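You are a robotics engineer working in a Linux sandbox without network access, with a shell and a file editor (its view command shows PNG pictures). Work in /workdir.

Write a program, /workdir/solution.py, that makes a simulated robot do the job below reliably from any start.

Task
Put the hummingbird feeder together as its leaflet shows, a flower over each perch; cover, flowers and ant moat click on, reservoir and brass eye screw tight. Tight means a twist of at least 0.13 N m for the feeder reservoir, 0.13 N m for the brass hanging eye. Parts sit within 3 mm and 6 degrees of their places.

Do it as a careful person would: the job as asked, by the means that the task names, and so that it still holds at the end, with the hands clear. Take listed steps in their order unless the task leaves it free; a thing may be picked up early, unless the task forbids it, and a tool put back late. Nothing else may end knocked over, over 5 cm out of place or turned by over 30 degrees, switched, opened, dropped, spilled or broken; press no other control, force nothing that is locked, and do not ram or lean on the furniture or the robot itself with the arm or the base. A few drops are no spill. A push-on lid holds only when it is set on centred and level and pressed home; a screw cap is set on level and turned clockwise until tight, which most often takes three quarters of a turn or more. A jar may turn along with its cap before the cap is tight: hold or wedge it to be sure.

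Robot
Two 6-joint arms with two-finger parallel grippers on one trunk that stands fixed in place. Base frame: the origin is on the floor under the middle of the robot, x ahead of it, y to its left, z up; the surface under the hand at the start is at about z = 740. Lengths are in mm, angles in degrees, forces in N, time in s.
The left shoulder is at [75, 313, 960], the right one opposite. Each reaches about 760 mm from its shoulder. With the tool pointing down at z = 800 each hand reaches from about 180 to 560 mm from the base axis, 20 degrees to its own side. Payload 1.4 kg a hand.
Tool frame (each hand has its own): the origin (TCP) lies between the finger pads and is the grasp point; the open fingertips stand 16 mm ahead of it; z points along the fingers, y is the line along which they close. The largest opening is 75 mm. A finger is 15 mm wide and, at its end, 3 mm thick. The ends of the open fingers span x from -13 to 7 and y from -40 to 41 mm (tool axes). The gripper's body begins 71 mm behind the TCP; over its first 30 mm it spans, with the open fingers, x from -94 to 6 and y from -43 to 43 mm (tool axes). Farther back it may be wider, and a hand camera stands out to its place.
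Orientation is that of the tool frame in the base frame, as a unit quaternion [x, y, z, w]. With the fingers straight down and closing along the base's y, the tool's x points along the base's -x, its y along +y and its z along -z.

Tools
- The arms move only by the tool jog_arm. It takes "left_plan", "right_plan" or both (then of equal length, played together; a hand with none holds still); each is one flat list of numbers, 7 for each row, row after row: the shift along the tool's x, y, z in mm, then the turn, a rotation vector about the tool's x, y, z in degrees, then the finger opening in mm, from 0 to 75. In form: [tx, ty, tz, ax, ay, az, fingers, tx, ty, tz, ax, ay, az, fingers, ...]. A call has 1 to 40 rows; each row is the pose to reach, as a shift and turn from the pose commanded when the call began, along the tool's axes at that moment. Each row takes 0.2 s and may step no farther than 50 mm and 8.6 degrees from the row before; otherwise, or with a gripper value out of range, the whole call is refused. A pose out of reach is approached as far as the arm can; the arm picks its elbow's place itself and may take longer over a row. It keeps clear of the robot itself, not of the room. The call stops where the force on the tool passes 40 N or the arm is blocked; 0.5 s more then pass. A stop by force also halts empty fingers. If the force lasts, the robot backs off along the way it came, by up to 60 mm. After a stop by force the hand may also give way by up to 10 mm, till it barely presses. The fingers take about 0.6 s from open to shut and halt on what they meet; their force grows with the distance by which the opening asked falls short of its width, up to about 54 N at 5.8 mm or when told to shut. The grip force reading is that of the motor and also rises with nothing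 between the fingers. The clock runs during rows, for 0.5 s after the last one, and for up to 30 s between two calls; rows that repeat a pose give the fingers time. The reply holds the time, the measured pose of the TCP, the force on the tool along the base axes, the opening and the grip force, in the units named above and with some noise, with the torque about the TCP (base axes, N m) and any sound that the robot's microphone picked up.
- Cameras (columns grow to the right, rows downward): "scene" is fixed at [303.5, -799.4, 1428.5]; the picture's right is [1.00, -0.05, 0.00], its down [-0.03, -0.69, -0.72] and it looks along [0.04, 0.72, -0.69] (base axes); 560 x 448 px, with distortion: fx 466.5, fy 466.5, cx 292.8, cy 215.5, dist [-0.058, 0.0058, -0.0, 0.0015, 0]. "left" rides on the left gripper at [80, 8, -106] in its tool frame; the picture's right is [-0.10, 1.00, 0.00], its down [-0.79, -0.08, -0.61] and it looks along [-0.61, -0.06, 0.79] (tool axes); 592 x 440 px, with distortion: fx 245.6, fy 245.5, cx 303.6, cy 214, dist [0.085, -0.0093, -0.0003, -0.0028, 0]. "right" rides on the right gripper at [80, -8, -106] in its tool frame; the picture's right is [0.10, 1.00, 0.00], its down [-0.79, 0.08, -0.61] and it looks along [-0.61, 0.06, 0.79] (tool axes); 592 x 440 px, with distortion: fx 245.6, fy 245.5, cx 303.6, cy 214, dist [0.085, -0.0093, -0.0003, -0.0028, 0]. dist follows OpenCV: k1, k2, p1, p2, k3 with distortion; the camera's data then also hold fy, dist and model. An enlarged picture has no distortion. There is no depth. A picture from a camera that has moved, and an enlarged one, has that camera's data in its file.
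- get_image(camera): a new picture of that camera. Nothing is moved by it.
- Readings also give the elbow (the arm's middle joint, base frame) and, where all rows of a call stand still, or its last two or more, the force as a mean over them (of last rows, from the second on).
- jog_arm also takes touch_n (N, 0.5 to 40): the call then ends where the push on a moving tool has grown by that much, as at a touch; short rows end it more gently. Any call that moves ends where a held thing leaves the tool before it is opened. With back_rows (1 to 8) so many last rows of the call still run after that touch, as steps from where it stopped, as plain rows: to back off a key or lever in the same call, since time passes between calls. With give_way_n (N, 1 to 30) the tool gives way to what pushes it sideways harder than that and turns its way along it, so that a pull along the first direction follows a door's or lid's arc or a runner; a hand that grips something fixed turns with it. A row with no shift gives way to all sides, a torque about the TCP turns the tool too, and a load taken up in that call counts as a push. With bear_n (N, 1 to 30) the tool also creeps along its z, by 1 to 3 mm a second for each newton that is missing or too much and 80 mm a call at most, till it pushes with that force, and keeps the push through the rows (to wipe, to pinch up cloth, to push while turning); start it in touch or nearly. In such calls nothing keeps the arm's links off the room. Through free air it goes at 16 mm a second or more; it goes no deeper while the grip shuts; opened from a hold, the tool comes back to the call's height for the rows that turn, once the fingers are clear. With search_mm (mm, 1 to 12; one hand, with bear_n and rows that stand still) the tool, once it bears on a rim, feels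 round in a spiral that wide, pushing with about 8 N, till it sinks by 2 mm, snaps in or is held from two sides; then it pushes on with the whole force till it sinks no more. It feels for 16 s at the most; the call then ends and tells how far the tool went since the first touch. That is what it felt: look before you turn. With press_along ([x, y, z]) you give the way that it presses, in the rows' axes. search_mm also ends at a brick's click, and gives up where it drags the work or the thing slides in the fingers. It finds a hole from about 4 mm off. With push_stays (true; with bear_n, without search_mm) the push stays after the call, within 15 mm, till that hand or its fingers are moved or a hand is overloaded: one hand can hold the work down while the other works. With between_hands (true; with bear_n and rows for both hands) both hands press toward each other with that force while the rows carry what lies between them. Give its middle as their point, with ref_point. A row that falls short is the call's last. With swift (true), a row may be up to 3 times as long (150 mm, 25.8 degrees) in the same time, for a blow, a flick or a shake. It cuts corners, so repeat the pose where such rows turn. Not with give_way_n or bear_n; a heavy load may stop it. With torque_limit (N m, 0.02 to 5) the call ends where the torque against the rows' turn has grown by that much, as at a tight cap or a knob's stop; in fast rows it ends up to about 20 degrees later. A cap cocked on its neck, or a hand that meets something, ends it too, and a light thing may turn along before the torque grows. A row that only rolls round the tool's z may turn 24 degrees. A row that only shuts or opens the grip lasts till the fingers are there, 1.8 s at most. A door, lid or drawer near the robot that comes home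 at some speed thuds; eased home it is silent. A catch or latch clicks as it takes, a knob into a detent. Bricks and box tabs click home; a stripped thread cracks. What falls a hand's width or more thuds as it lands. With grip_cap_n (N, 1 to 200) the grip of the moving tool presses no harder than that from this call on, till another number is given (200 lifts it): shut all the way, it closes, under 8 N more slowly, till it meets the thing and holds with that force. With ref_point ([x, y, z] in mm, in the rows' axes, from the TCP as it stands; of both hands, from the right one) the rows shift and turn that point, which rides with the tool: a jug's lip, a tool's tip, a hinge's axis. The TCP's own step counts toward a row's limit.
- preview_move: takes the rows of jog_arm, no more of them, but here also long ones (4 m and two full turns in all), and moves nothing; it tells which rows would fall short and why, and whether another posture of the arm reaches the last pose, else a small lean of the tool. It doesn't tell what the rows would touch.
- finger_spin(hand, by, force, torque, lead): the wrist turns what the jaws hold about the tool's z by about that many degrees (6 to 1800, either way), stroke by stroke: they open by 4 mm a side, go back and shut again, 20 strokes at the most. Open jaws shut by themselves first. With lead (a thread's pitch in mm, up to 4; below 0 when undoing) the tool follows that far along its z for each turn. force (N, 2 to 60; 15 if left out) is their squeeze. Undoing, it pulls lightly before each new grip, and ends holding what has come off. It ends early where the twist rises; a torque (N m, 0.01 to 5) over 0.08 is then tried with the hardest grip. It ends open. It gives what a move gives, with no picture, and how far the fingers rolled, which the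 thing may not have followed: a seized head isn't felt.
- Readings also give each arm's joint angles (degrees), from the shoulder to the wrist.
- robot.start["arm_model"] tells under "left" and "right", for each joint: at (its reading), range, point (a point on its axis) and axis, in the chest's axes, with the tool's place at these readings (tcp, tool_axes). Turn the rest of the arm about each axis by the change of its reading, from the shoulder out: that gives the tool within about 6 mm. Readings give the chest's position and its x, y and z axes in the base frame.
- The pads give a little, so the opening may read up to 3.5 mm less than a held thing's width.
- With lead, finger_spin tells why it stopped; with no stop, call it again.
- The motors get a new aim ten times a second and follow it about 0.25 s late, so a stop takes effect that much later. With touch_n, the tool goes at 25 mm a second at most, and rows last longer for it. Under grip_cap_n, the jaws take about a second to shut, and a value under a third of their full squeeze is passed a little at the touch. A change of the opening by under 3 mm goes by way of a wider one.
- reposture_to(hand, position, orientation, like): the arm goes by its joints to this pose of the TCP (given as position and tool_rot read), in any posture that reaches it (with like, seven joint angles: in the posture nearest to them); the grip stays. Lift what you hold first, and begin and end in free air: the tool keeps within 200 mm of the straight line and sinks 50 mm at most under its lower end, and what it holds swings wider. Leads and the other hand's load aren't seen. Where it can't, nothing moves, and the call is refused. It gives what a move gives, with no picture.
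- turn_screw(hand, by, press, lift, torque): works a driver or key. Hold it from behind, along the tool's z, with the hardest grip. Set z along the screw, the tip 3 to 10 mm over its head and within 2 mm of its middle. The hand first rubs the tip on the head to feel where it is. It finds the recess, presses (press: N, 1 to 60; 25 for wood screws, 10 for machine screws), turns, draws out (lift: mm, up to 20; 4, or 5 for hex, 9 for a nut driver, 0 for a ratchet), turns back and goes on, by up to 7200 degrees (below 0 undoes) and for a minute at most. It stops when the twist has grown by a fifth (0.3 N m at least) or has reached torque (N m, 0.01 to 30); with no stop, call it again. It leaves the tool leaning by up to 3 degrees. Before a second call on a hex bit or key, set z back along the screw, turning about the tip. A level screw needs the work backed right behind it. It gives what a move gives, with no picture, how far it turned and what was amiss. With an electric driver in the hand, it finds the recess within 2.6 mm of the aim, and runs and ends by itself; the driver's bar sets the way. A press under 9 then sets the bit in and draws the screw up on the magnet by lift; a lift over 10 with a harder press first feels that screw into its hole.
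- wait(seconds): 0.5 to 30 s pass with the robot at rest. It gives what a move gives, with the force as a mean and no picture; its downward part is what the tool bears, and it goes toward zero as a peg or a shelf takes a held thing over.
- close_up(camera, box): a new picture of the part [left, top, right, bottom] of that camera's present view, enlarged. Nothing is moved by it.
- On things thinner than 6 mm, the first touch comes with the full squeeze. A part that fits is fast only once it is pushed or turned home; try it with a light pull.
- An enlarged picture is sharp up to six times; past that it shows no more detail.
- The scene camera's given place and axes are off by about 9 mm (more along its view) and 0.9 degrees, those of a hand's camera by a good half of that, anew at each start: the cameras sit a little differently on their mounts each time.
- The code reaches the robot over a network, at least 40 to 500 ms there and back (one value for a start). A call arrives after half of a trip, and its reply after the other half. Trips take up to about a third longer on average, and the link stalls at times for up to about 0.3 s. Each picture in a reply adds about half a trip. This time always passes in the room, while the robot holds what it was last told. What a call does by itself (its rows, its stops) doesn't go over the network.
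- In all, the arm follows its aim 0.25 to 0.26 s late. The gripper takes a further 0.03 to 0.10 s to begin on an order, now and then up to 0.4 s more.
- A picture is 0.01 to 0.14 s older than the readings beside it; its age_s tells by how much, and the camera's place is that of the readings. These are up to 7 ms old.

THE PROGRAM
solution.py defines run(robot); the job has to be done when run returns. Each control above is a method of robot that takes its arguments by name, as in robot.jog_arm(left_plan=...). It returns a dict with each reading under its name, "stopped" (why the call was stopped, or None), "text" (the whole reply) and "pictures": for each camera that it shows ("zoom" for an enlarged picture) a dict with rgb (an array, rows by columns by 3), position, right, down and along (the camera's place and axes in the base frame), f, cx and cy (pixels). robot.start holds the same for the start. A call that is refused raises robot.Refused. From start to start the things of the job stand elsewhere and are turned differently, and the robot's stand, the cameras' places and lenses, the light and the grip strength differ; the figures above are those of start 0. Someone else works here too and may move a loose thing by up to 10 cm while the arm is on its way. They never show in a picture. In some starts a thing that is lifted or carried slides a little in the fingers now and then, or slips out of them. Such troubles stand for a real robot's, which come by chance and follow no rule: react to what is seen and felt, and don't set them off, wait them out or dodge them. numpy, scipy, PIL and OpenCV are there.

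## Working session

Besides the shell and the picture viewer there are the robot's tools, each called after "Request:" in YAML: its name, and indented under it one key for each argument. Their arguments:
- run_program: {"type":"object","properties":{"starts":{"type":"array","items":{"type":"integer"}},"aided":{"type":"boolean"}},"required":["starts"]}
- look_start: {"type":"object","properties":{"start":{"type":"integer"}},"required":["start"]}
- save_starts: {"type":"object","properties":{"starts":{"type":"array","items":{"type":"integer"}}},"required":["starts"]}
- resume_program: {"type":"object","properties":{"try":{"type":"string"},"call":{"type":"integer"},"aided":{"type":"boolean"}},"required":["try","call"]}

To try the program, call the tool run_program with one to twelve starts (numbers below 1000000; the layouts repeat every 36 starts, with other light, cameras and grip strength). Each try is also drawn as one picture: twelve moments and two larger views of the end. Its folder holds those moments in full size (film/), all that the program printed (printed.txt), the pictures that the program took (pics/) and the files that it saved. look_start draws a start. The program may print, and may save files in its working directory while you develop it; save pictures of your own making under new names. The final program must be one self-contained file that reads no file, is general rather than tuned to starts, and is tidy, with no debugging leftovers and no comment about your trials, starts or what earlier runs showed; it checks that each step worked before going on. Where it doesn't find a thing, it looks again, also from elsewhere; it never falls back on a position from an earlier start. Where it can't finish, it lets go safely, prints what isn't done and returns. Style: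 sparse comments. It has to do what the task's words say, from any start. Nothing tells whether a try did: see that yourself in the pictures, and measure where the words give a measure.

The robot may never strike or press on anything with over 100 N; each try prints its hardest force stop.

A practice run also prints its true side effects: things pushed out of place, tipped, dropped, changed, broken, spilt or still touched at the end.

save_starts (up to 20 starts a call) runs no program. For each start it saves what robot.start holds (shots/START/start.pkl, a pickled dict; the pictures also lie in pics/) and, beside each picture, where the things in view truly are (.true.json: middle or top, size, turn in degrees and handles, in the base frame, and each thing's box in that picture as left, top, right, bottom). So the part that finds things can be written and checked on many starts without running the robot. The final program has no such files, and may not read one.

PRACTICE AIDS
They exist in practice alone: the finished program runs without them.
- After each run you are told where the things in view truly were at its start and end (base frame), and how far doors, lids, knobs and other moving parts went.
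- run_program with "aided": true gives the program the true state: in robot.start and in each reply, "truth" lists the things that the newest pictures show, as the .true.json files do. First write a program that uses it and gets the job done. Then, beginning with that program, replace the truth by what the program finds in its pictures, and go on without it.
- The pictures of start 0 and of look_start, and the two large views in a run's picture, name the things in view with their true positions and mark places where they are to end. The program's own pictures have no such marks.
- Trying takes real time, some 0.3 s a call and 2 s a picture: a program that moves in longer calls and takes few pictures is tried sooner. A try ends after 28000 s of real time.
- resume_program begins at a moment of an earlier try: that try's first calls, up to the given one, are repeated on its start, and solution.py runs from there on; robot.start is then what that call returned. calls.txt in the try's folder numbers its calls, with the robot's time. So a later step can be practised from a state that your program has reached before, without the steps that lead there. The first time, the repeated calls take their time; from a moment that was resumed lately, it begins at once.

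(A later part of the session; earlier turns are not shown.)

Request:
run_program:
  starts: [216,253,290,327,365,403,441,478,518,557,598,643]
  aided: false

```text
start 216: the program ran to its end; ended at 1146 s after 910 calls; force stops 0; side effects: none; picture: runs/053_start216/film.png
truly, at the start (base frame, mm): feeder base middle [455.0, 12.0, 754.0], turned -98.0 degrees; perch middle [417.0, -461.0, 747.0], turned -153.0 degrees; perch middle [553.0, -342.0, 751.0], turned -111.0 degrees; perch middle [298.0, -255.0, 747.0], turned -45.0 degrees; perch middle [314.0, -77.0, 747.0], turned 137.0 degrees; rubber gasket middle [425.0, 442.0, 743.0], turned 1.0 degrees; feeder cover middle [389.0, 254.0, 756.0], turned -96.0 degrees; feeder flower middle [561.0, 170.0, 750.0], turned -179.0 degrees; feeder flower middle [319.0, 38.0, 750.0], turned -5.0 degrees; feeder flower middle [286.0, -321.0, 750.0], turned 4.0 degrees; feeder flower middle [330.0, -395.0, 750.0], turned 65.0 degrees; feeder reservoir middle [623.0, 357.0, 802.0], turned 103.0 degrees; ant moat middle [308.0, 459.0, 761.0], turned -8.0 degrees; brass hanging eye middle [726.0, 315.0, 761.0], turned 99.0 degrees; drying board middle [455.0, -259.0, 749.0], turned -89.0 degrees; bottle stand middle [535.0, 250.0, 748.0], turned -90.0 degrees
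truly, at the end (base frame, mm): feeder base middle [338.0, 89.0, 754.0], turned 178.0 degrees; perch middle [335.0, 4.0, 757.0], turned -93.0 degrees; perch middle [423.0, 86.0, 758.0], turned -5.0 degrees; perch middle [341.0, 174.0, 757.0], turned 87.0 degrees; perch middle [253.0, 92.0, 757.0], turned 178.0 degrees; rubber gasket middle [337.0, 89.0, 778.0], turned -74.0 degrees; feeder cover middle [338.0, 89.0, 778.0], turned -4.0 degrees; feeder flower middle [335.0, 48.0, 775.0], turned -84.0 degrees; feeder flower middle [379.0, 86.0, 775.0], turned 106.0 degrees; feeder flower middle [341.0, 130.0, 775.0], turned 75.0 degrees; feeder flower middle [297.0, 92.0, 775.0], turned -34.0 degrees; feeder reservoir middle [338.0, 89.0, 843.0], turned -5.0 degrees; ant moat middle [338.0, 89.0, 917.0], turned -59.0 degrees; brass hanging eye middle [338.0, 89.0, 951.0], turned 19.0 degrees; drying board middle [455.0, -259.0, 749.0], turned -89.0 degrees; bottle stand middle [535.0, 250.0, 748.0], turned -90.0 degrees
The feeder is assembled.

start 253: the program ran to its end; ended at 1219 s after 1027 calls; force stops 0; side effects: none; picture: runs/053_start253/film.png
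truly, at the start (base frame, mm): feeder base middle [575.0, -79.0, 754.0], turned -108.0 degrees; perch middle [366.0, -132.0, 747.0], turned -74.0 degrees; perch middle [669.0, -287.0, 747.0], turned -78.0 degrees; perch middle [607.0, -492.0, 747.0], turned 176.0 degrees; perch middle [350.0, -349.0, 747.0], turned -86.0 degrees; rubber gasket middle [462.0, 286.0, 743.0], turned -6.0 degrees; feeder cover middle [389.0, 63.0, 756.0], turned -10.0 degrees; feeder flower middle [351.0, -242.0, 750.0], turned 179.0 degrees; feeder flower middle [680.0, -388.0, 750.0], turned 72.0 degrees; feeder flower middle [536.0, -221.0, 750.0], turned -170.0 degrees; feeder flower middle [455.0, -577.0, 750.0], turned 39.0 degrees; feeder reservoir middle [690.0, 157.0, 802.0], turned -132.0 degrees; ant moat middle [573.0, 239.0, 761.0], turned 84.0 degrees; brass hanging eye middle [529.0, 299.0, 761.0], turned 37.0 degrees; drying board middle [495.0, -385.0, 749.0], turned -90.0 degrees; bottle stand middle [585.0, 100.0, 748.0], turned -90.0 degrees
truly, at the end (base frame, mm): feeder base middle [406.0, 129.0, 754.0], turned -37.0 degrees; perch middle [339.0, 181.0, 758.0], turned 138.0 degrees; perch middle [473.0, 77.0, 757.0], turned -37.0 degrees; perch middle [354.0, 61.0, 757.0], turned -127.0 degrees; rubber gasket middle [407.0, 129.0, 778.0], turned -74.0 degrees; feeder cover middle [406.0, 129.0, 778.0], turned -37.0 degrees; feeder flower middle [373.0, 154.0, 775.0], turned 93.0 degrees; feeder flower middle [438.0, 104.0, 775.0], turned 53.0 degrees; feeder flower middle [381.0, 96.0, 775.0], turned -177.0 degrees; feeder flower middle [431.0, 161.0, 775.0], turned 106.0 degrees; feeder reservoir middle [406.0, 129.0, 843.0], turned 118.0 degrees; ant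 moat middle [406.0, 129.0, 917.0], turned -119.0 degrees; brass hanging eye middle [406.0, 129.0, 951.0], turned 30.0 degrees; drying board middle [495.0, -385.0, 749.0], turned -90.0 degrees
The feeder is assembled.

start 290: the program ran to its end; ended at 1211 s after 970 calls; force stops 0; side effects: none; picture: runs/053_start290/film.png
truly, at the start (base frame, mm): feeder base middle [399.0, -27.0, 754.0], turned 66.0 degrees; perch middle [565.0, -408.0, 747.0], turned -91.0 degrees; perch middle [552.0, -41.0, 747.0], turned 116.0 degrees; perch middle [542.0, -276.0, 747.0], turned 133.0 degrees; perch middle [579.0, -129.0, 747.0], turned -7.0 degrees; rubber gasket middle [309.0, 425.0, 743.0], turned 139.0 degrees; feeder cover middle [317.0, 239.0, 756.0], turned 83.0 degrees; feeder flower middle [557.0, -173.0, 750.0], turned -1.0 degrees; feeder flower middle [242.0, -329.0, 750.0], turned -103.0 degrees; feeder flower middle [255.0, -271.0, 750.0], turned -109.0 degrees; feeder flower middle [283.0, -448.0, 750.0], turned 124.0 degrees; feeder reservoir middle [477.0, 274.0, 802.0], turned 94.0 degrees; ant moat middle [554.0, 328.0, 761.0], turned 96.0 degrees; brass hanging eye middle [260.0, 338.0, 761.0], turned -144.0 degrees; bottle stand middle [485.0, 200.0, 748.0], turned -90.0 degrees; drying board middle [395.0, -285.0, 749.0], turned -90.0 degrees
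truly, at the end (base frame, mm): feeder base middle [315.0, 87.0, 754.0], turned -54.0 degrees; perch middle [246.0, 37.0, 757.0], turned -144.0 degrees; perch middle [365.0, 19.0, 757.0], turned -54.0 degrees; perch middle [265.0, 156.0, 757.0], turned 126.0 degrees; perch middle [384.0, 137.0, 757.0], turned 36.0 degrees; rubber gasket middle [316.0, 86.0, 778.0], turned 152.0 degrees; feeder cover middle [315.0, 87.0, 778.0], turned -55.0 degrees; feeder flower middle [282.0, 63.0, 775.0], turned 25.0 degrees; feeder flower middle [291.0, 121.0, 775.0], turned -64.0 degrees; feeder flower middle [339.0, 54.0, 775.0], turned 175.0 degrees; feeder flower middle [348.0, 111.0, 775.0], turned -135.0 degrees; feeder reservoir middle [315.0, 87.0, 843.0], turned 29.0 degrees; ant moat middle [315.0, 87.0, 917.0], turned -114.0 degrees; brass hanging eye middle [315.0, 87.0, 951.0], turned -155.0 degrees; drying board middle [395.0, -285.0, 749.0], turned -90.0 degrees; bottle stand middle [485.0, 200.0, 748.0], turned -90.0 degrees
The feeder is assembled.

start 327: the program ran to its end; ended at 1261 s after 1001 calls; force stops 0; side effects: none; picture: runs/053_start327/film.png
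truly, at the start (base frame, mm): feeder base middle [402.0, 4.0, 754.0], turned -120.0 degrees; perch middle [246.0, 23.0, 747.0], turned 1.0 degrees; perch middle [235.0, -75.0, 747.0], turned -80.0 degrees; perch middle [247.0, -290.0, 751.0], turned -172.0 degrees; perch middle [512.0, -430.0, 747.0], turned 101.0 degrees; rubber gasket middle [653.0, 221.0, 743.0], turned -62.0 degrees; feeder cover middle [333.0, 204.0, 756.0], turned 99.0 degrees; feeder flower middle [419.0, -201.0, 749.0], turned -138.0 degrees; feeder flower middle [543.0, -77.0, 750.0], turned -2.0 degrees; feeder flower middle [568.0, -238.0, 750.0], turned 104.0 degrees; feeder flower middle [564.0, -173.0, 750.0], turned -141.0 degrees; feeder reservoir middle [277.0, 333.0, 802.0], turned 69.0 degrees; ant moat middle [558.0, 365.0, 761.0], turned -109.0 degrees; brass hanging eye middle [435.0, 438.0, 761.0], turned -20.0 degrees; drying board middle [354.0, -311.0, 749.0], turned -78.0 degrees; bottle stand middle [485.0, 200.0, 748.0], turned -90.0 degrees
truly, at the end (base frame, mm): feeder base middle [335.0, 35.0, 754.0], turned -146.0 degrees; perch middle [405.0, 82.0, 758.0], turned 30.0 degrees; perch middle [264.0, -13.0, 757.0], turned -146.0 degrees; perch middle [382.0, -35.0, 757.0], turned -56.0 degrees; perch middle [287.0, 105.0, 757.0], turned 124.0 degrees; rubber gasket middle [335.0, 35.0, 778.0], turned -152.0 degrees; feeder cover middle [335.0, 35.0, 778.0], turned 35.0 degrees; feeder flower middle [368.0, 59.0, 775.0], turned -156.0 degrees; feeder flower middle [311.0, 69.0, 775.0], turned -24.0 degrees; feeder flower middle [358.0, 1.0, 775.0], turned -24.0 degrees; feeder flower middle [301.0, 11.0, 775.0], turned -176.0 degrees; feeder reservoir middle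 [335.0, 35.0, 843.0], turned 33.0 degrees; ant moat middle [335.0, 35.0, 917.0], turned -154.0 degrees; brass hanging eye middle [335.0, 35.0, 951.0], turned -78.0 degrees; drying board middle [354.0, -311.0, 749.0], turned -78.0 degrees; bottle stand middle [485.0, 200.0, 748.0], turned -90.0 degrees
The feeder is assembled.

start 365: the program ran to its end; ended at 1276 s after 989 calls; force stops 0; side effects: none; picture: runs/053_start365/film.png
truly, at the start (base frame, mm): feeder base middle [528.0, 137.0, 754.0], turned 79.0 degrees; perch middle [637.0, -58.0, 747.0], turned -142.0 degrees; perch middle [342.0, -191.0, 747.0], turned -133.0 degrees; perch middle [518.0, -357.0, 747.0], turned -170.0 degrees; perch middle [359.0, -43.0, 747.0], turned 81.0 degrees; rubber gasket middle [494.0, 502.0, 743.0], turned -49.0 degrees; feeder cover middle [417.0, 341.0, 756.0], turned -102.0 degrees; feeder flower middle [392.0, -349.0, 750.0], turned 48.0 degrees; feeder flower middle [396.0, -118.0, 750.0], turned -50.0 degrees; feeder flower middle [627.0, 6.0, 750.0], turned 9.0 degrees; feeder flower middle [351.0, 14.0, 750.0], turned 102.0 degrees; feeder reservoir middle [354.0, 158.0, 802.0], turned 41.0 degrees; ant moat middle [461.0, 594.0, 761.0], turned 71.0 degrees; brass hanging eye middle [640.0, 432.0, 761.0], turned 82.0 degrees; bottle stand middle [585.0, 350.0, 748.0], turned -90.0 degrees; drying board middle [495.0, -135.0, 749.0], turned -90.0 degrees
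truly, at the end (base frame, mm): feeder base middle [388.0, 157.0, 754.0], turned 30.0 degrees; perch middle [314.0, 115.0, 757.0], turned -150.0 degrees; perch middle [429.0, 83.0, 757.0], turned -61.0 degrees; perch middle [462.0, 199.0, 757.0], turned 30.0 degrees; perch middle [346.0, 231.0, 757.0], turned 120.0 degrees; rubber gasket middle [388.0, 157.0, 778.0], turned -141.0 degrees; feeder cover middle [388.0, 157.0, 778.0], turned 28.0 degrees; feeder flower middle [407.0, 121.0, 775.0], turned -73.0 degrees; feeder flower middle [352.0, 138.0, 775.0], turned -42.0 degrees; feeder flower middle [369.0, 193.0, 775.0], turned 49.0 degrees; feeder flower middle [424.0, 176.0, 775.0], turned -122.0 degrees; feeder reservoir middle [388.0, 157.0, 843.0], turned -28.0 degrees; ant moat middle [388.0, 157.0, 917.0], turned 161.0 degrees; brass hanging eye middle [388.0, 157.0, 951.0], turned -11.0 degrees; bottle stand middle [585.0, 350.0, 748.0], turned -90.0 degrees
The feeder is assembled.

start 403: the program ran to its end; ended at 1371 s after 937 calls; force stops 0; side effects: none; picture: runs/053_start403/film.png
truly, at the start (base frame, mm): feeder base middle [488.0, -39.0, 754.0], turned 168.0 degrees; perch middle [483.0, -171.0, 747.0], turned 122.0 degrees; perch middle [333.0, -74.0, 747.0], turned 34.0 degrees; perch middle [308.0, -216.0, 747.0], turned -63.0 degrees; perch middle [298.0, -435.0, 747.0], turned 127.0 degrees; rubber gasket middle [291.0, -11.0, 743.0], turned 139.0 degrees; feeder cover middle [285.0, 142.0, 756.0], turned -37.0 degrees; feeder flower middle [232.0, -52.0, 750.0], turned -39.0 degrees; feeder flower middle [386.0, -171.0, 750.0], turned -113.0 degrees; feeder flower middle [553.0, -167.0, 750.0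], turned 3.0 degrees; feeder flower middle [580.0, -385.0, 749.0], turned 86.0 degrees; feeder reservoir middle [304.0, 337.0, 802.0], turned 31.0 degrees; ant moat middle [412.0, 383.0, 761.0], turned -37.0 degrees; brass hanging eye middle [423.0, 297.0, 761.0], turned 143.0 degrees; bottle stand middle [485.0, 150.0, 748.0], turned -90.0 degrees; drying board middle [488.0, -348.0, 749.0], turned -102.0 degrees
truly, at the end (base frame, mm): feeder base middle [327.0, 118.0, 754.0], turned 114.0 degrees; perch middle [249.0, 84.0, 757.0], turned -156.0 degrees; perch middle [405.0, 152.0, 757.0], turned 24.0 degrees; perch middle [361.0, 40.0, 758.0], turned -68.0 degrees; perch middle [292.0, 196.0, 757.0], turned 114.0 degrees; rubber gasket middle [326.0, 119.0, 778.0], turned 146.0 degrees; feeder cover middle [327.0, 118.0, 778.0], turned -68.0 degrees; feeder flower middle [289.0, 103.0, 775.0], turned -89.0 degrees; feeder flower middle [342.0, 80.0, 775.0], turned 102.0 degrees; feeder flower middle [312.0, 156.0, 775.0], turned 22.0 degrees; feeder flower middle [365.0, 133.0, 775.0], turned -29.0 degrees; feeder reservoir middle [327.0, 118.0, 843.0], turned -35.0 degrees; ant moat middle [327.0, 118.0, 917.0], turned -96.0 degrees; brass hanging eye middle [327.0, 118.0, 951.0], turned 27.0 degrees; drying board middle [488.0, -348.0, 749.0], turned -102.0 degrees
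Starting over from a new look: the gasket is not on its seat
The feeder is assembled.

start 441: the program ran to its end; ended at 1277 s after 1058 calls; force stops 0; side effects: none; picture: runs/053_start441/film.png
truly, at the start (base frame, mm): feeder base middle [487.0, -64.0, 754.0], turned 32.0 degrees; perch middle [268.0, -168.0, 747.0], turned -81.0 degrees; perch middle [531.0, -361.0, 747.0], turned 19.0 degrees; perch middle [254.0, -292.0, 747.0], turned -139.0 degrees; perch middle [295.0, -450.0, 751.0], turned 73.0 degrees; rubber gasket middle [458.0, 344.0, 743.0], turned 156.0 degrees; feeder cover middle [338.0, 158.0, 756.0], turned 151.0 degrees; feeder flower middle [324.0, -52.0, 750.0], turned -72.0 degrees; feeder flower middle [315.0, 26.0, 750.0], turned 30.0 degrees; feeder flower middle [240.0, -489.0, 750.0], turned -46.0 degrees; feeder flower middle [263.0, -57.0, 750.0], turned 97.0 degrees; feeder reservoir middle [454.0, 314.0, 802.0], turned 15.0 degrees; ant moat middle [648.0, 308.0, 761.0], turned 35.0 degrees; brass hanging eye middle [272.0, 276.0, 761.0], turned 63.0 degrees; drying board middle [395.0, -335.0, 749.0], turned -90.0 degrees; bottle stand middle [485.0, 150.0, 748.0], turned -90.0 degrees
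truly, at the end (base frame, mm): feeder base middle [303.0, 73.0, 754.0], turned -96.0 degrees; perch middle [313.0, 158.0, 757.0], turned 83.0 degrees; perch middle [219.0, 82.0, 757.0], turned 174.0 degrees; perch middle [388.0, 64.0, 757.0], turned -6.0 degrees; perch middle [295.0, -11.0, 757.0], turned -96.0 degrees; rubber gasket middle [303.0, 73.0, 778.0], turned 73.0 degrees; feeder cover middle [303.0, 73.0, 778.0], turned -8.0 degrees; feeder flower middle [298.0, 33.0, 775.0], turned -29.0 degrees; feeder flower middle [263.0, 79.0, 776.0], turned 60.0 degrees; feeder flower middle [309.0, 114.0, 775.0], turned 131.0 degrees; feeder flower middle [344.0, 67.0, 775.0], turned 141.0 degrees; feeder reservoir middle [303.0, 73.0, 843.0], turned 123.0 degrees; ant moat middle [303.0, 73.0, 917.0], turned -56.0 degrees; brass hanging eye middle [303.0, 73.0, 951.0], turned -74.0 degrees; drying board middle [395.0, -335.0, 749.0], turned -90.0 degrees
Starting over from a new look: no hand can get there
Starting over from a new look: the gasket is not where it was
The feeder is assembled.

start 478: the program ran to its end; ended at 2275 s after 2002 calls; force stops 1, the hardest at 40 N; side effects: feeder flower1 on the floor; picture: runs/053_start478/film.png
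truly, at the start (base frame, mm): feeder base middle [357.0, -62.0, 754.0], turned 29.0 degrees; perch middle [341.0, -381.0, 747.0], turned 104.0 degrees; perch middle [311.0, -289.0, 747.0], turned -128.0 degrees; perch middle [492.0, -519.0, 751.0], turned 169.0 degrees; perch middle [244.0, -348.0, 747.0], turned -174.0 degrees; rubber gasket middle [479.0, 332.0, 743.0], turned -58.0 degrees; feeder cover middle [328.0, 152.0, 756.0], turned -76.0 degrees; feeder flower middle [523.0, 5.0, 750.0], turned -129.0 degrees; feeder flower middle [247.0, -286.0, 750.0], turned -167.0 degrees; feeder flower middle [536.0, -71.0, 750.0], turned -159.0 degrees; feeder flower middle [428.0, -451.0, 757.0], turned -100.0 degrees; feeder reservoir middle [308.0, 302.0, 802.0], turned 42.0 degrees; ant moat middle [600.0, 249.0, 761.0], turned -33.0 degrees; brass hanging eye middle [508.0, 68.0, 761.0], turned -33.0 degrees; bottle stand middle [485.0, 150.0, 748.0], turned -90.0 degrees; drying board middle [488.0, -367.0, 749.0], turned -100.0 degrees
truly, at the end (base frame, mm): feeder base middle [344.0, -100.0, 754.0], turned 106.0 degrees; perch middle [426.0, -77.0, 757.0], turned 16.0 degrees; perch middle [366.0, -182.0, 758.0], turned -76.0 degrees; perch middle [262.0, -123.0, 757.0], turned -164.0 degrees; perch middle [321.0, -18.0, 757.0], turned 106.0 degrees; rubber gasket middle [344.0, -100.0, 778.0], turned 124.0 degrees; feeder cover middle [344.0, -100.0, 778.0], turned 16.0 degrees; feeder flower middle [333.0, -61.0, 775.0], turned -84.0 degrees; feeder flower middle [305.0, -111.0, 775.0], turned 112.0 degrees; feeder flower middle [384.0, -89.0, 775.0], turned -94.0 degrees; feeder reservoir middle [344.0, -100.0, 843.0], turned -43.0 degrees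; ant moat middle [344.0, -100.0, 917.0], turned -135.0 degrees; brass hanging eye middle [344.0, -100.0, 951.0], turned -91.0 degrees; drying board middle [488.0, -367.0, 749.0], turned -100.0 degrees
Starting over from a new look: the right arm fell short
Starting over from a new look: no loose flower is in sight
Starting over from a new look: the flower is not where it was
Starting over from a new look: the flower is not where it was
Starting over from a new look: the flower is not where it was
Starting over from a new look: the flower is not where it was
Starting over from a new look: the flower is not where it was
Starting over from a new look: the flower is not where it was
Starting over from a new look: the flower is not where it was
Starting over from a new look: the flower is not where it was
Starting over from a new look: the flower is not where it was
Starting over from a new look: the flower is not where it was
Starting over from a new look: the flower is not where it was
Starting over from a new look: the flower is not where it was
Starting over from a new look: the flower is not where it was
Starting over from a new look: the right arm did not get there
Starting over from a new look: the flower is not where it was
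Starting over from a new look: the flower is not where it was
Starting over from a new look: no hand can get there
Starting over from a new look: the flower is not where it was
Not done: flower, last check

start 518: the program ran to its end; ended at 1206 s after 1017 calls; force stops 0; side effects: none; picture: runs/053_start518/film.png
truly, at the start (base frame, mm): feeder base middle [458.0, 27.0, 754.0], turned -75.0 degrees; perch middle [640.0, 100.0, 747.0], turned 142.0 degrees; perch middle [304.0, -335.0, 747.0], turned 143.0 degrees; perch middle [334.0, -427.0, 747.0], turned 176.0 degrees; perch middle [518.0, -337.0, 757.0], turned 166.0 degrees; rubber gasket middle [417.0, 476.0, 743.0], turned 55.0 degrees; feeder cover middle [363.0, 299.0, 756.0], turned 45.0 degrees; feeder flower middle [649.0, -2.0, 750.0], turned -149.0 degrees; feeder flower middle [335.0, -223.0, 750.0], turned 50.0 degrees; feeder flower middle [372.0, -108.0, 749.0], turned 44.0 degrees; feeder flower middle [283.0, -47.0, 750.0], turned 46.0 degrees; feeder reservoir middle [616.0, 298.0, 802.0], turned 35.0 degrees; ant moat middle [491.0, 496.0, 761.0], turned -61.0 degrees; brass hanging eye middle [426.0, 160.0, 761.0], turned -94.0 degrees; bottle stand middle [535.0, 250.0, 748.0], turned -90.0 degrees; drying board middle [449.0, -241.0, 749.0], turned -89.0 degrees
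truly, at the end (base frame, mm): feeder base middle [364.0, 78.0, 754.0], turned -154.0 degrees; perch middle [440.0, 115.0, 757.0], turned 26.0 degrees; perch middle [287.0, 41.0, 757.0], turned -154.0 degrees; perch middle [327.0, 155.0, 757.0], turned 116.0 degrees; perch middle [401.0, 2.0, 757.0], turned -64.0 degrees; rubber gasket middle [364.0, 79.0, 778.0], turned -66.0 degrees; feeder cover middle [364.0, 78.0, 778.0], turned 26.0 degrees; feeder flower middle [346.0, 115.0, 776.0], turned -13.0 degrees; feeder flower middle [327.0, 60.0, 775.0], turned 95.0 degrees; feeder flower middle [382.0, 42.0, 775.0], turned 6.0 degrees; feeder flower middle [400.0, 96.0, 775.0], turned 116.0 degrees; feeder reservoir middle [364.0, 78.0, 843.0], turned -65.0 degrees; ant moat middle [364.0, 78.0, 917.0], turned -163.0 degrees; brass hanging eye middle [364.0, 78.0, 951.0], turned 22.0 degrees; drying board middle [449.0, -241.0, 749.0], turned -89.0 degrees; bottle stand middle [535.0, 250.0, 748.0], turned -90.0 degrees
The feeder is assembled.

start 557: the program ran to its end; ended at 1410 s after 1182 calls; force stops 0; side effects: none; picture: runs/053_start557/film.png
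truly, at the start (base frame, mm): feeder base middle [635.0, -13.0, 754.0], turned -100.0 degrees; perch middle [692.0, -192.0, 747.0], turned 17.0 degrees; perch middle [385.0, -181.0, 747.0], turned -136.0 degrees; perch middle [435.0, -289.0, 747.0], turned -44.0 degrees; perch middle [711.0, -305.0, 747.0], turned 52.0 degrees; rubber gasket middle [414.0, -1.0, 743.0], turned 76.0 degrees; feeder cover middle [478.0, 247.0, 756.0], turned 40.0 degrees; feeder flower middle [383.0, -93.0, 750.0], turned -127.0 degrees; feeder flower middle [465.0, -60.0, 750.0], turned -63.0 degrees; feeder flower middle [393.0, -340.0, 750.0], turned 170.0 degrees; feeder flower middle [438.0, -392.0, 750.0], turned 2.0 degrees; feeder reservoir middle [671.0, 304.0, 802.0], turned 137.0 degrees; ant moat middle [684.0, 420.0, 761.0], turned -48.0 degrees; brass hanging eye middle [476.0, 10.0, 761.0], turned 36.0 degrees; drying board middle [545.0, -285.0, 749.0], turned -90.0 degrees; bottle stand middle [635.0, 200.0, 748.0], turned -90.0 degrees
truly, at the end (base frame, mm): feeder base middle [436.0, 157.0, 754.0], turned 163.0 degrees; perch middle [463.0, 238.0, 757.0], turned 71.0 degrees; perch middle [356.0, 184.0, 758.0], turned 160.0 degrees; perch middle [517.0, 131.0, 757.0], turned -17.0 degrees; perch middle [410.0, 77.0, 758.0], turned -110.0 degrees; rubber gasket middle [436.0, 157.0, 778.0], turned 176.0 degrees; feeder cover middle [436.0, 157.0, 778.0], turned 73.0 degrees; feeder flower middle [476.0, 145.0, 775.0], turned 13.0 degrees; feeder flower middle [397.0, 169.0, 775.0], turned 173.0 degrees; feeder flower middle [449.0, 196.0, 775.0], turned -37.0 degrees; feeder flower middle [424.0, 118.0, 775.0], turned -37.0 degrees; feeder reservoir middle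 [436.0, 157.0, 843.0], turned -13.0 degrees; ant moat middle [437.0, 157.0, 917.0], turned 164.0 degrees; brass hanging eye middle [437.0, 157.0, 951.0], turned -84.0 degrees; drying board middle [545.0, -285.0, 749.0], turned -90.0 degrees
The feeder is assembled.

start 598: the program ran to its end; ended at 1539 s after 1191 calls; force stops 0; side effects: none; picture: runs/053_start598/film.png
truly, at the start (base frame, mm): feeder base middle [417.0, 110.0, 754.0], turned 102.0 degrees; perch middle [599.0, 88.0, 747.0], turned -146.0 degrees; perch middle [465.0, -34.0, 751.0], turned -84.0 degrees; perch middle [608.0, -76.0, 747.0], turned 77.0 degrees; perch middle [286.0, -216.0, 747.0], turned 121.0 degrees; rubber gasket middle [562.0, 196.0, 743.0], turned 61.0 degrees; feeder cover middle [363.0, 295.0, 756.0], turned 97.0 degrees; feeder flower middle [349.0, -14.0, 750.0], turned 173.0 degrees; feeder flower middle [416.0, -383.0, 750.0], turned -83.0 degrees; feeder flower middle [313.0, -132.0, 750.0], turned 58.0 degrees; feeder flower middle [575.0, -210.0, 750.0], turned 156.0 degrees; feeder reservoir middle [416.0, 552.0, 802.0], turned -88.0 degrees; ant moat middle [478.0, 433.0, 761.0], turned 41.0 degrees; brass hanging eye middle [634.0, 485.0, 761.0], turned -163.0 degrees; bottle stand middle [535.0, 300.0, 748.0], turned -90.0 degrees; drying board middle [445.0, -185.0, 749.0], turned -90.0 degrees
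truly, at the end (base frame, mm): feeder base middle [425.0, 114.0, 754.0], turned 66.0 degrees; perch middle [459.0, 192.0, 757.0], turned 66.0 degrees; perch middle [502.0, 80.0, 757.0], turned -24.0 degrees; perch middle [391.0, 36.0, 757.0], turned -114.0 degrees; perch middle [347.0, 148.0, 757.0], turned 156.0 degrees; rubber gasket middle [425.0, 114.0, 778.0], turned -173.0 degrees; feeder cover middle [425.0, 114.0, 778.0], turned -114.0 degrees; feeder flower middle [442.0, 151.0, 775.0], turned 36.0 degrees; feeder flower middle [462.0, 97.0, 775.0], turned 85.0 degrees; feeder flower middle [387.0, 131.0, 775.0], turned -175.0 degrees; feeder flower middle [407.0, 78.0, 778.0], turned -136.0 degrees; feeder reservoir middle [425.0, 114.0, 843.0], turned 159.0 degrees; ant moat middle [425.0, 114.0, 917.0], turned -57.0 degrees; brass hanging eye middle [425.0, 114.0, 951.0], turned 88.0 degrees; bottle stand middle [535.0, 300.0, 748.0], turned -90.0 degrees; drying board middle [445.0, -185.0, 749.0], turned -90.0 degrees
Starting over from a new look: the reservoir is not where it was
Starting over from a new look: the reservoir is not where it was
The feeder is assembled.

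start 643: the program ran to its end; ended at 1097 s after 954 calls; force stops 0; side effects: none; picture: runs/053_start643/film.png
truly, at the start (base frame, mm): feeder base middle [489.0, -4.0, 754.0], turned 105.0 degrees; perch middle [270.0, -104.0, 747.0], turned -90.0 degrees; perch middle [299.0, -289.0, 747.0], turned -85.0 degrees; perch middle [601.0, -179.0, 747.0], turned -84.0 degrees; perch middle [305.0, -384.0, 747.0], turned 59.0 degrees; rubber gasket middle [435.0, 386.0, 743.0], turned 19.0 degrees; feeder cover middle [295.0, 134.0, 756.0], turned 71.0 degrees; feeder flower middle [582.0, -237.0, 750.0], turned -71.0 degrees; feeder flower middle [523.0, -479.0, 750.0], turned -14.0 degrees; feeder flower middle [494.0, -431.0, 750.0], turned 158.0 degrees; feeder flower middle [312.0, -155.0, 750.0], turned 60.0 degrees; feeder reservoir middle [567.0, 302.0, 802.0], turned -122.0 degrees; ant moat middle [309.0, 411.0, 761.0], turned -5.0 degrees; brass hanging eye middle [542.0, 372.0, 761.0], turned -90.0 degrees; bottle stand middle [535.0, 200.0, 748.0], turned -90.0 degrees; drying board middle [445.0, -285.0, 749.0], turned -90.0 degrees
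truly, at the end (base frame, mm): feeder base middle [328.0, 26.0, 754.0], turned -68.0 degrees; perch middle [407.0, 57.0, 758.0], turned 20.0 degrees; perch middle [360.0, -53.0, 757.0], turned -68.0 degrees; perch middle [296.0, 104.0, 757.0], turned 112.0 degrees; perch middle [250.0, -6.0, 757.0], turned -158.0 degrees; rubber gasket middle [328.0, 25.0, 778.0], turned -6.0 degrees; feeder cover middle [328.0, 26.0, 778.0], turned -69.0 degrees; feeder flower middle [313.0, 64.0, 775.0], turned -39.0 degrees; feeder flower middle [367.0, 40.0, 775.0], turned -49.0 degrees; feeder flower middle [343.0, -13.0, 775.0], turned -179.0 degrees; feeder flower middle [290.0, 11.0, 775.0], turned 111.0 degrees; feeder reservoir middle [328.0, 26.0, 843.0], turned 141.0 degrees; ant moat middle [328.0, 26.0, 917.0], turned -170.0 degrees; brass hanging eye middle [328.0, 26.0, 951.0], turned -163.0 degrees; drying board middle [445.0, -285.0, 749.0], turned -90.0 degrees; bottle stand middle [535.0, 200.0, 748.0], turned -90.0 degrees
The feeder is assembled.
```

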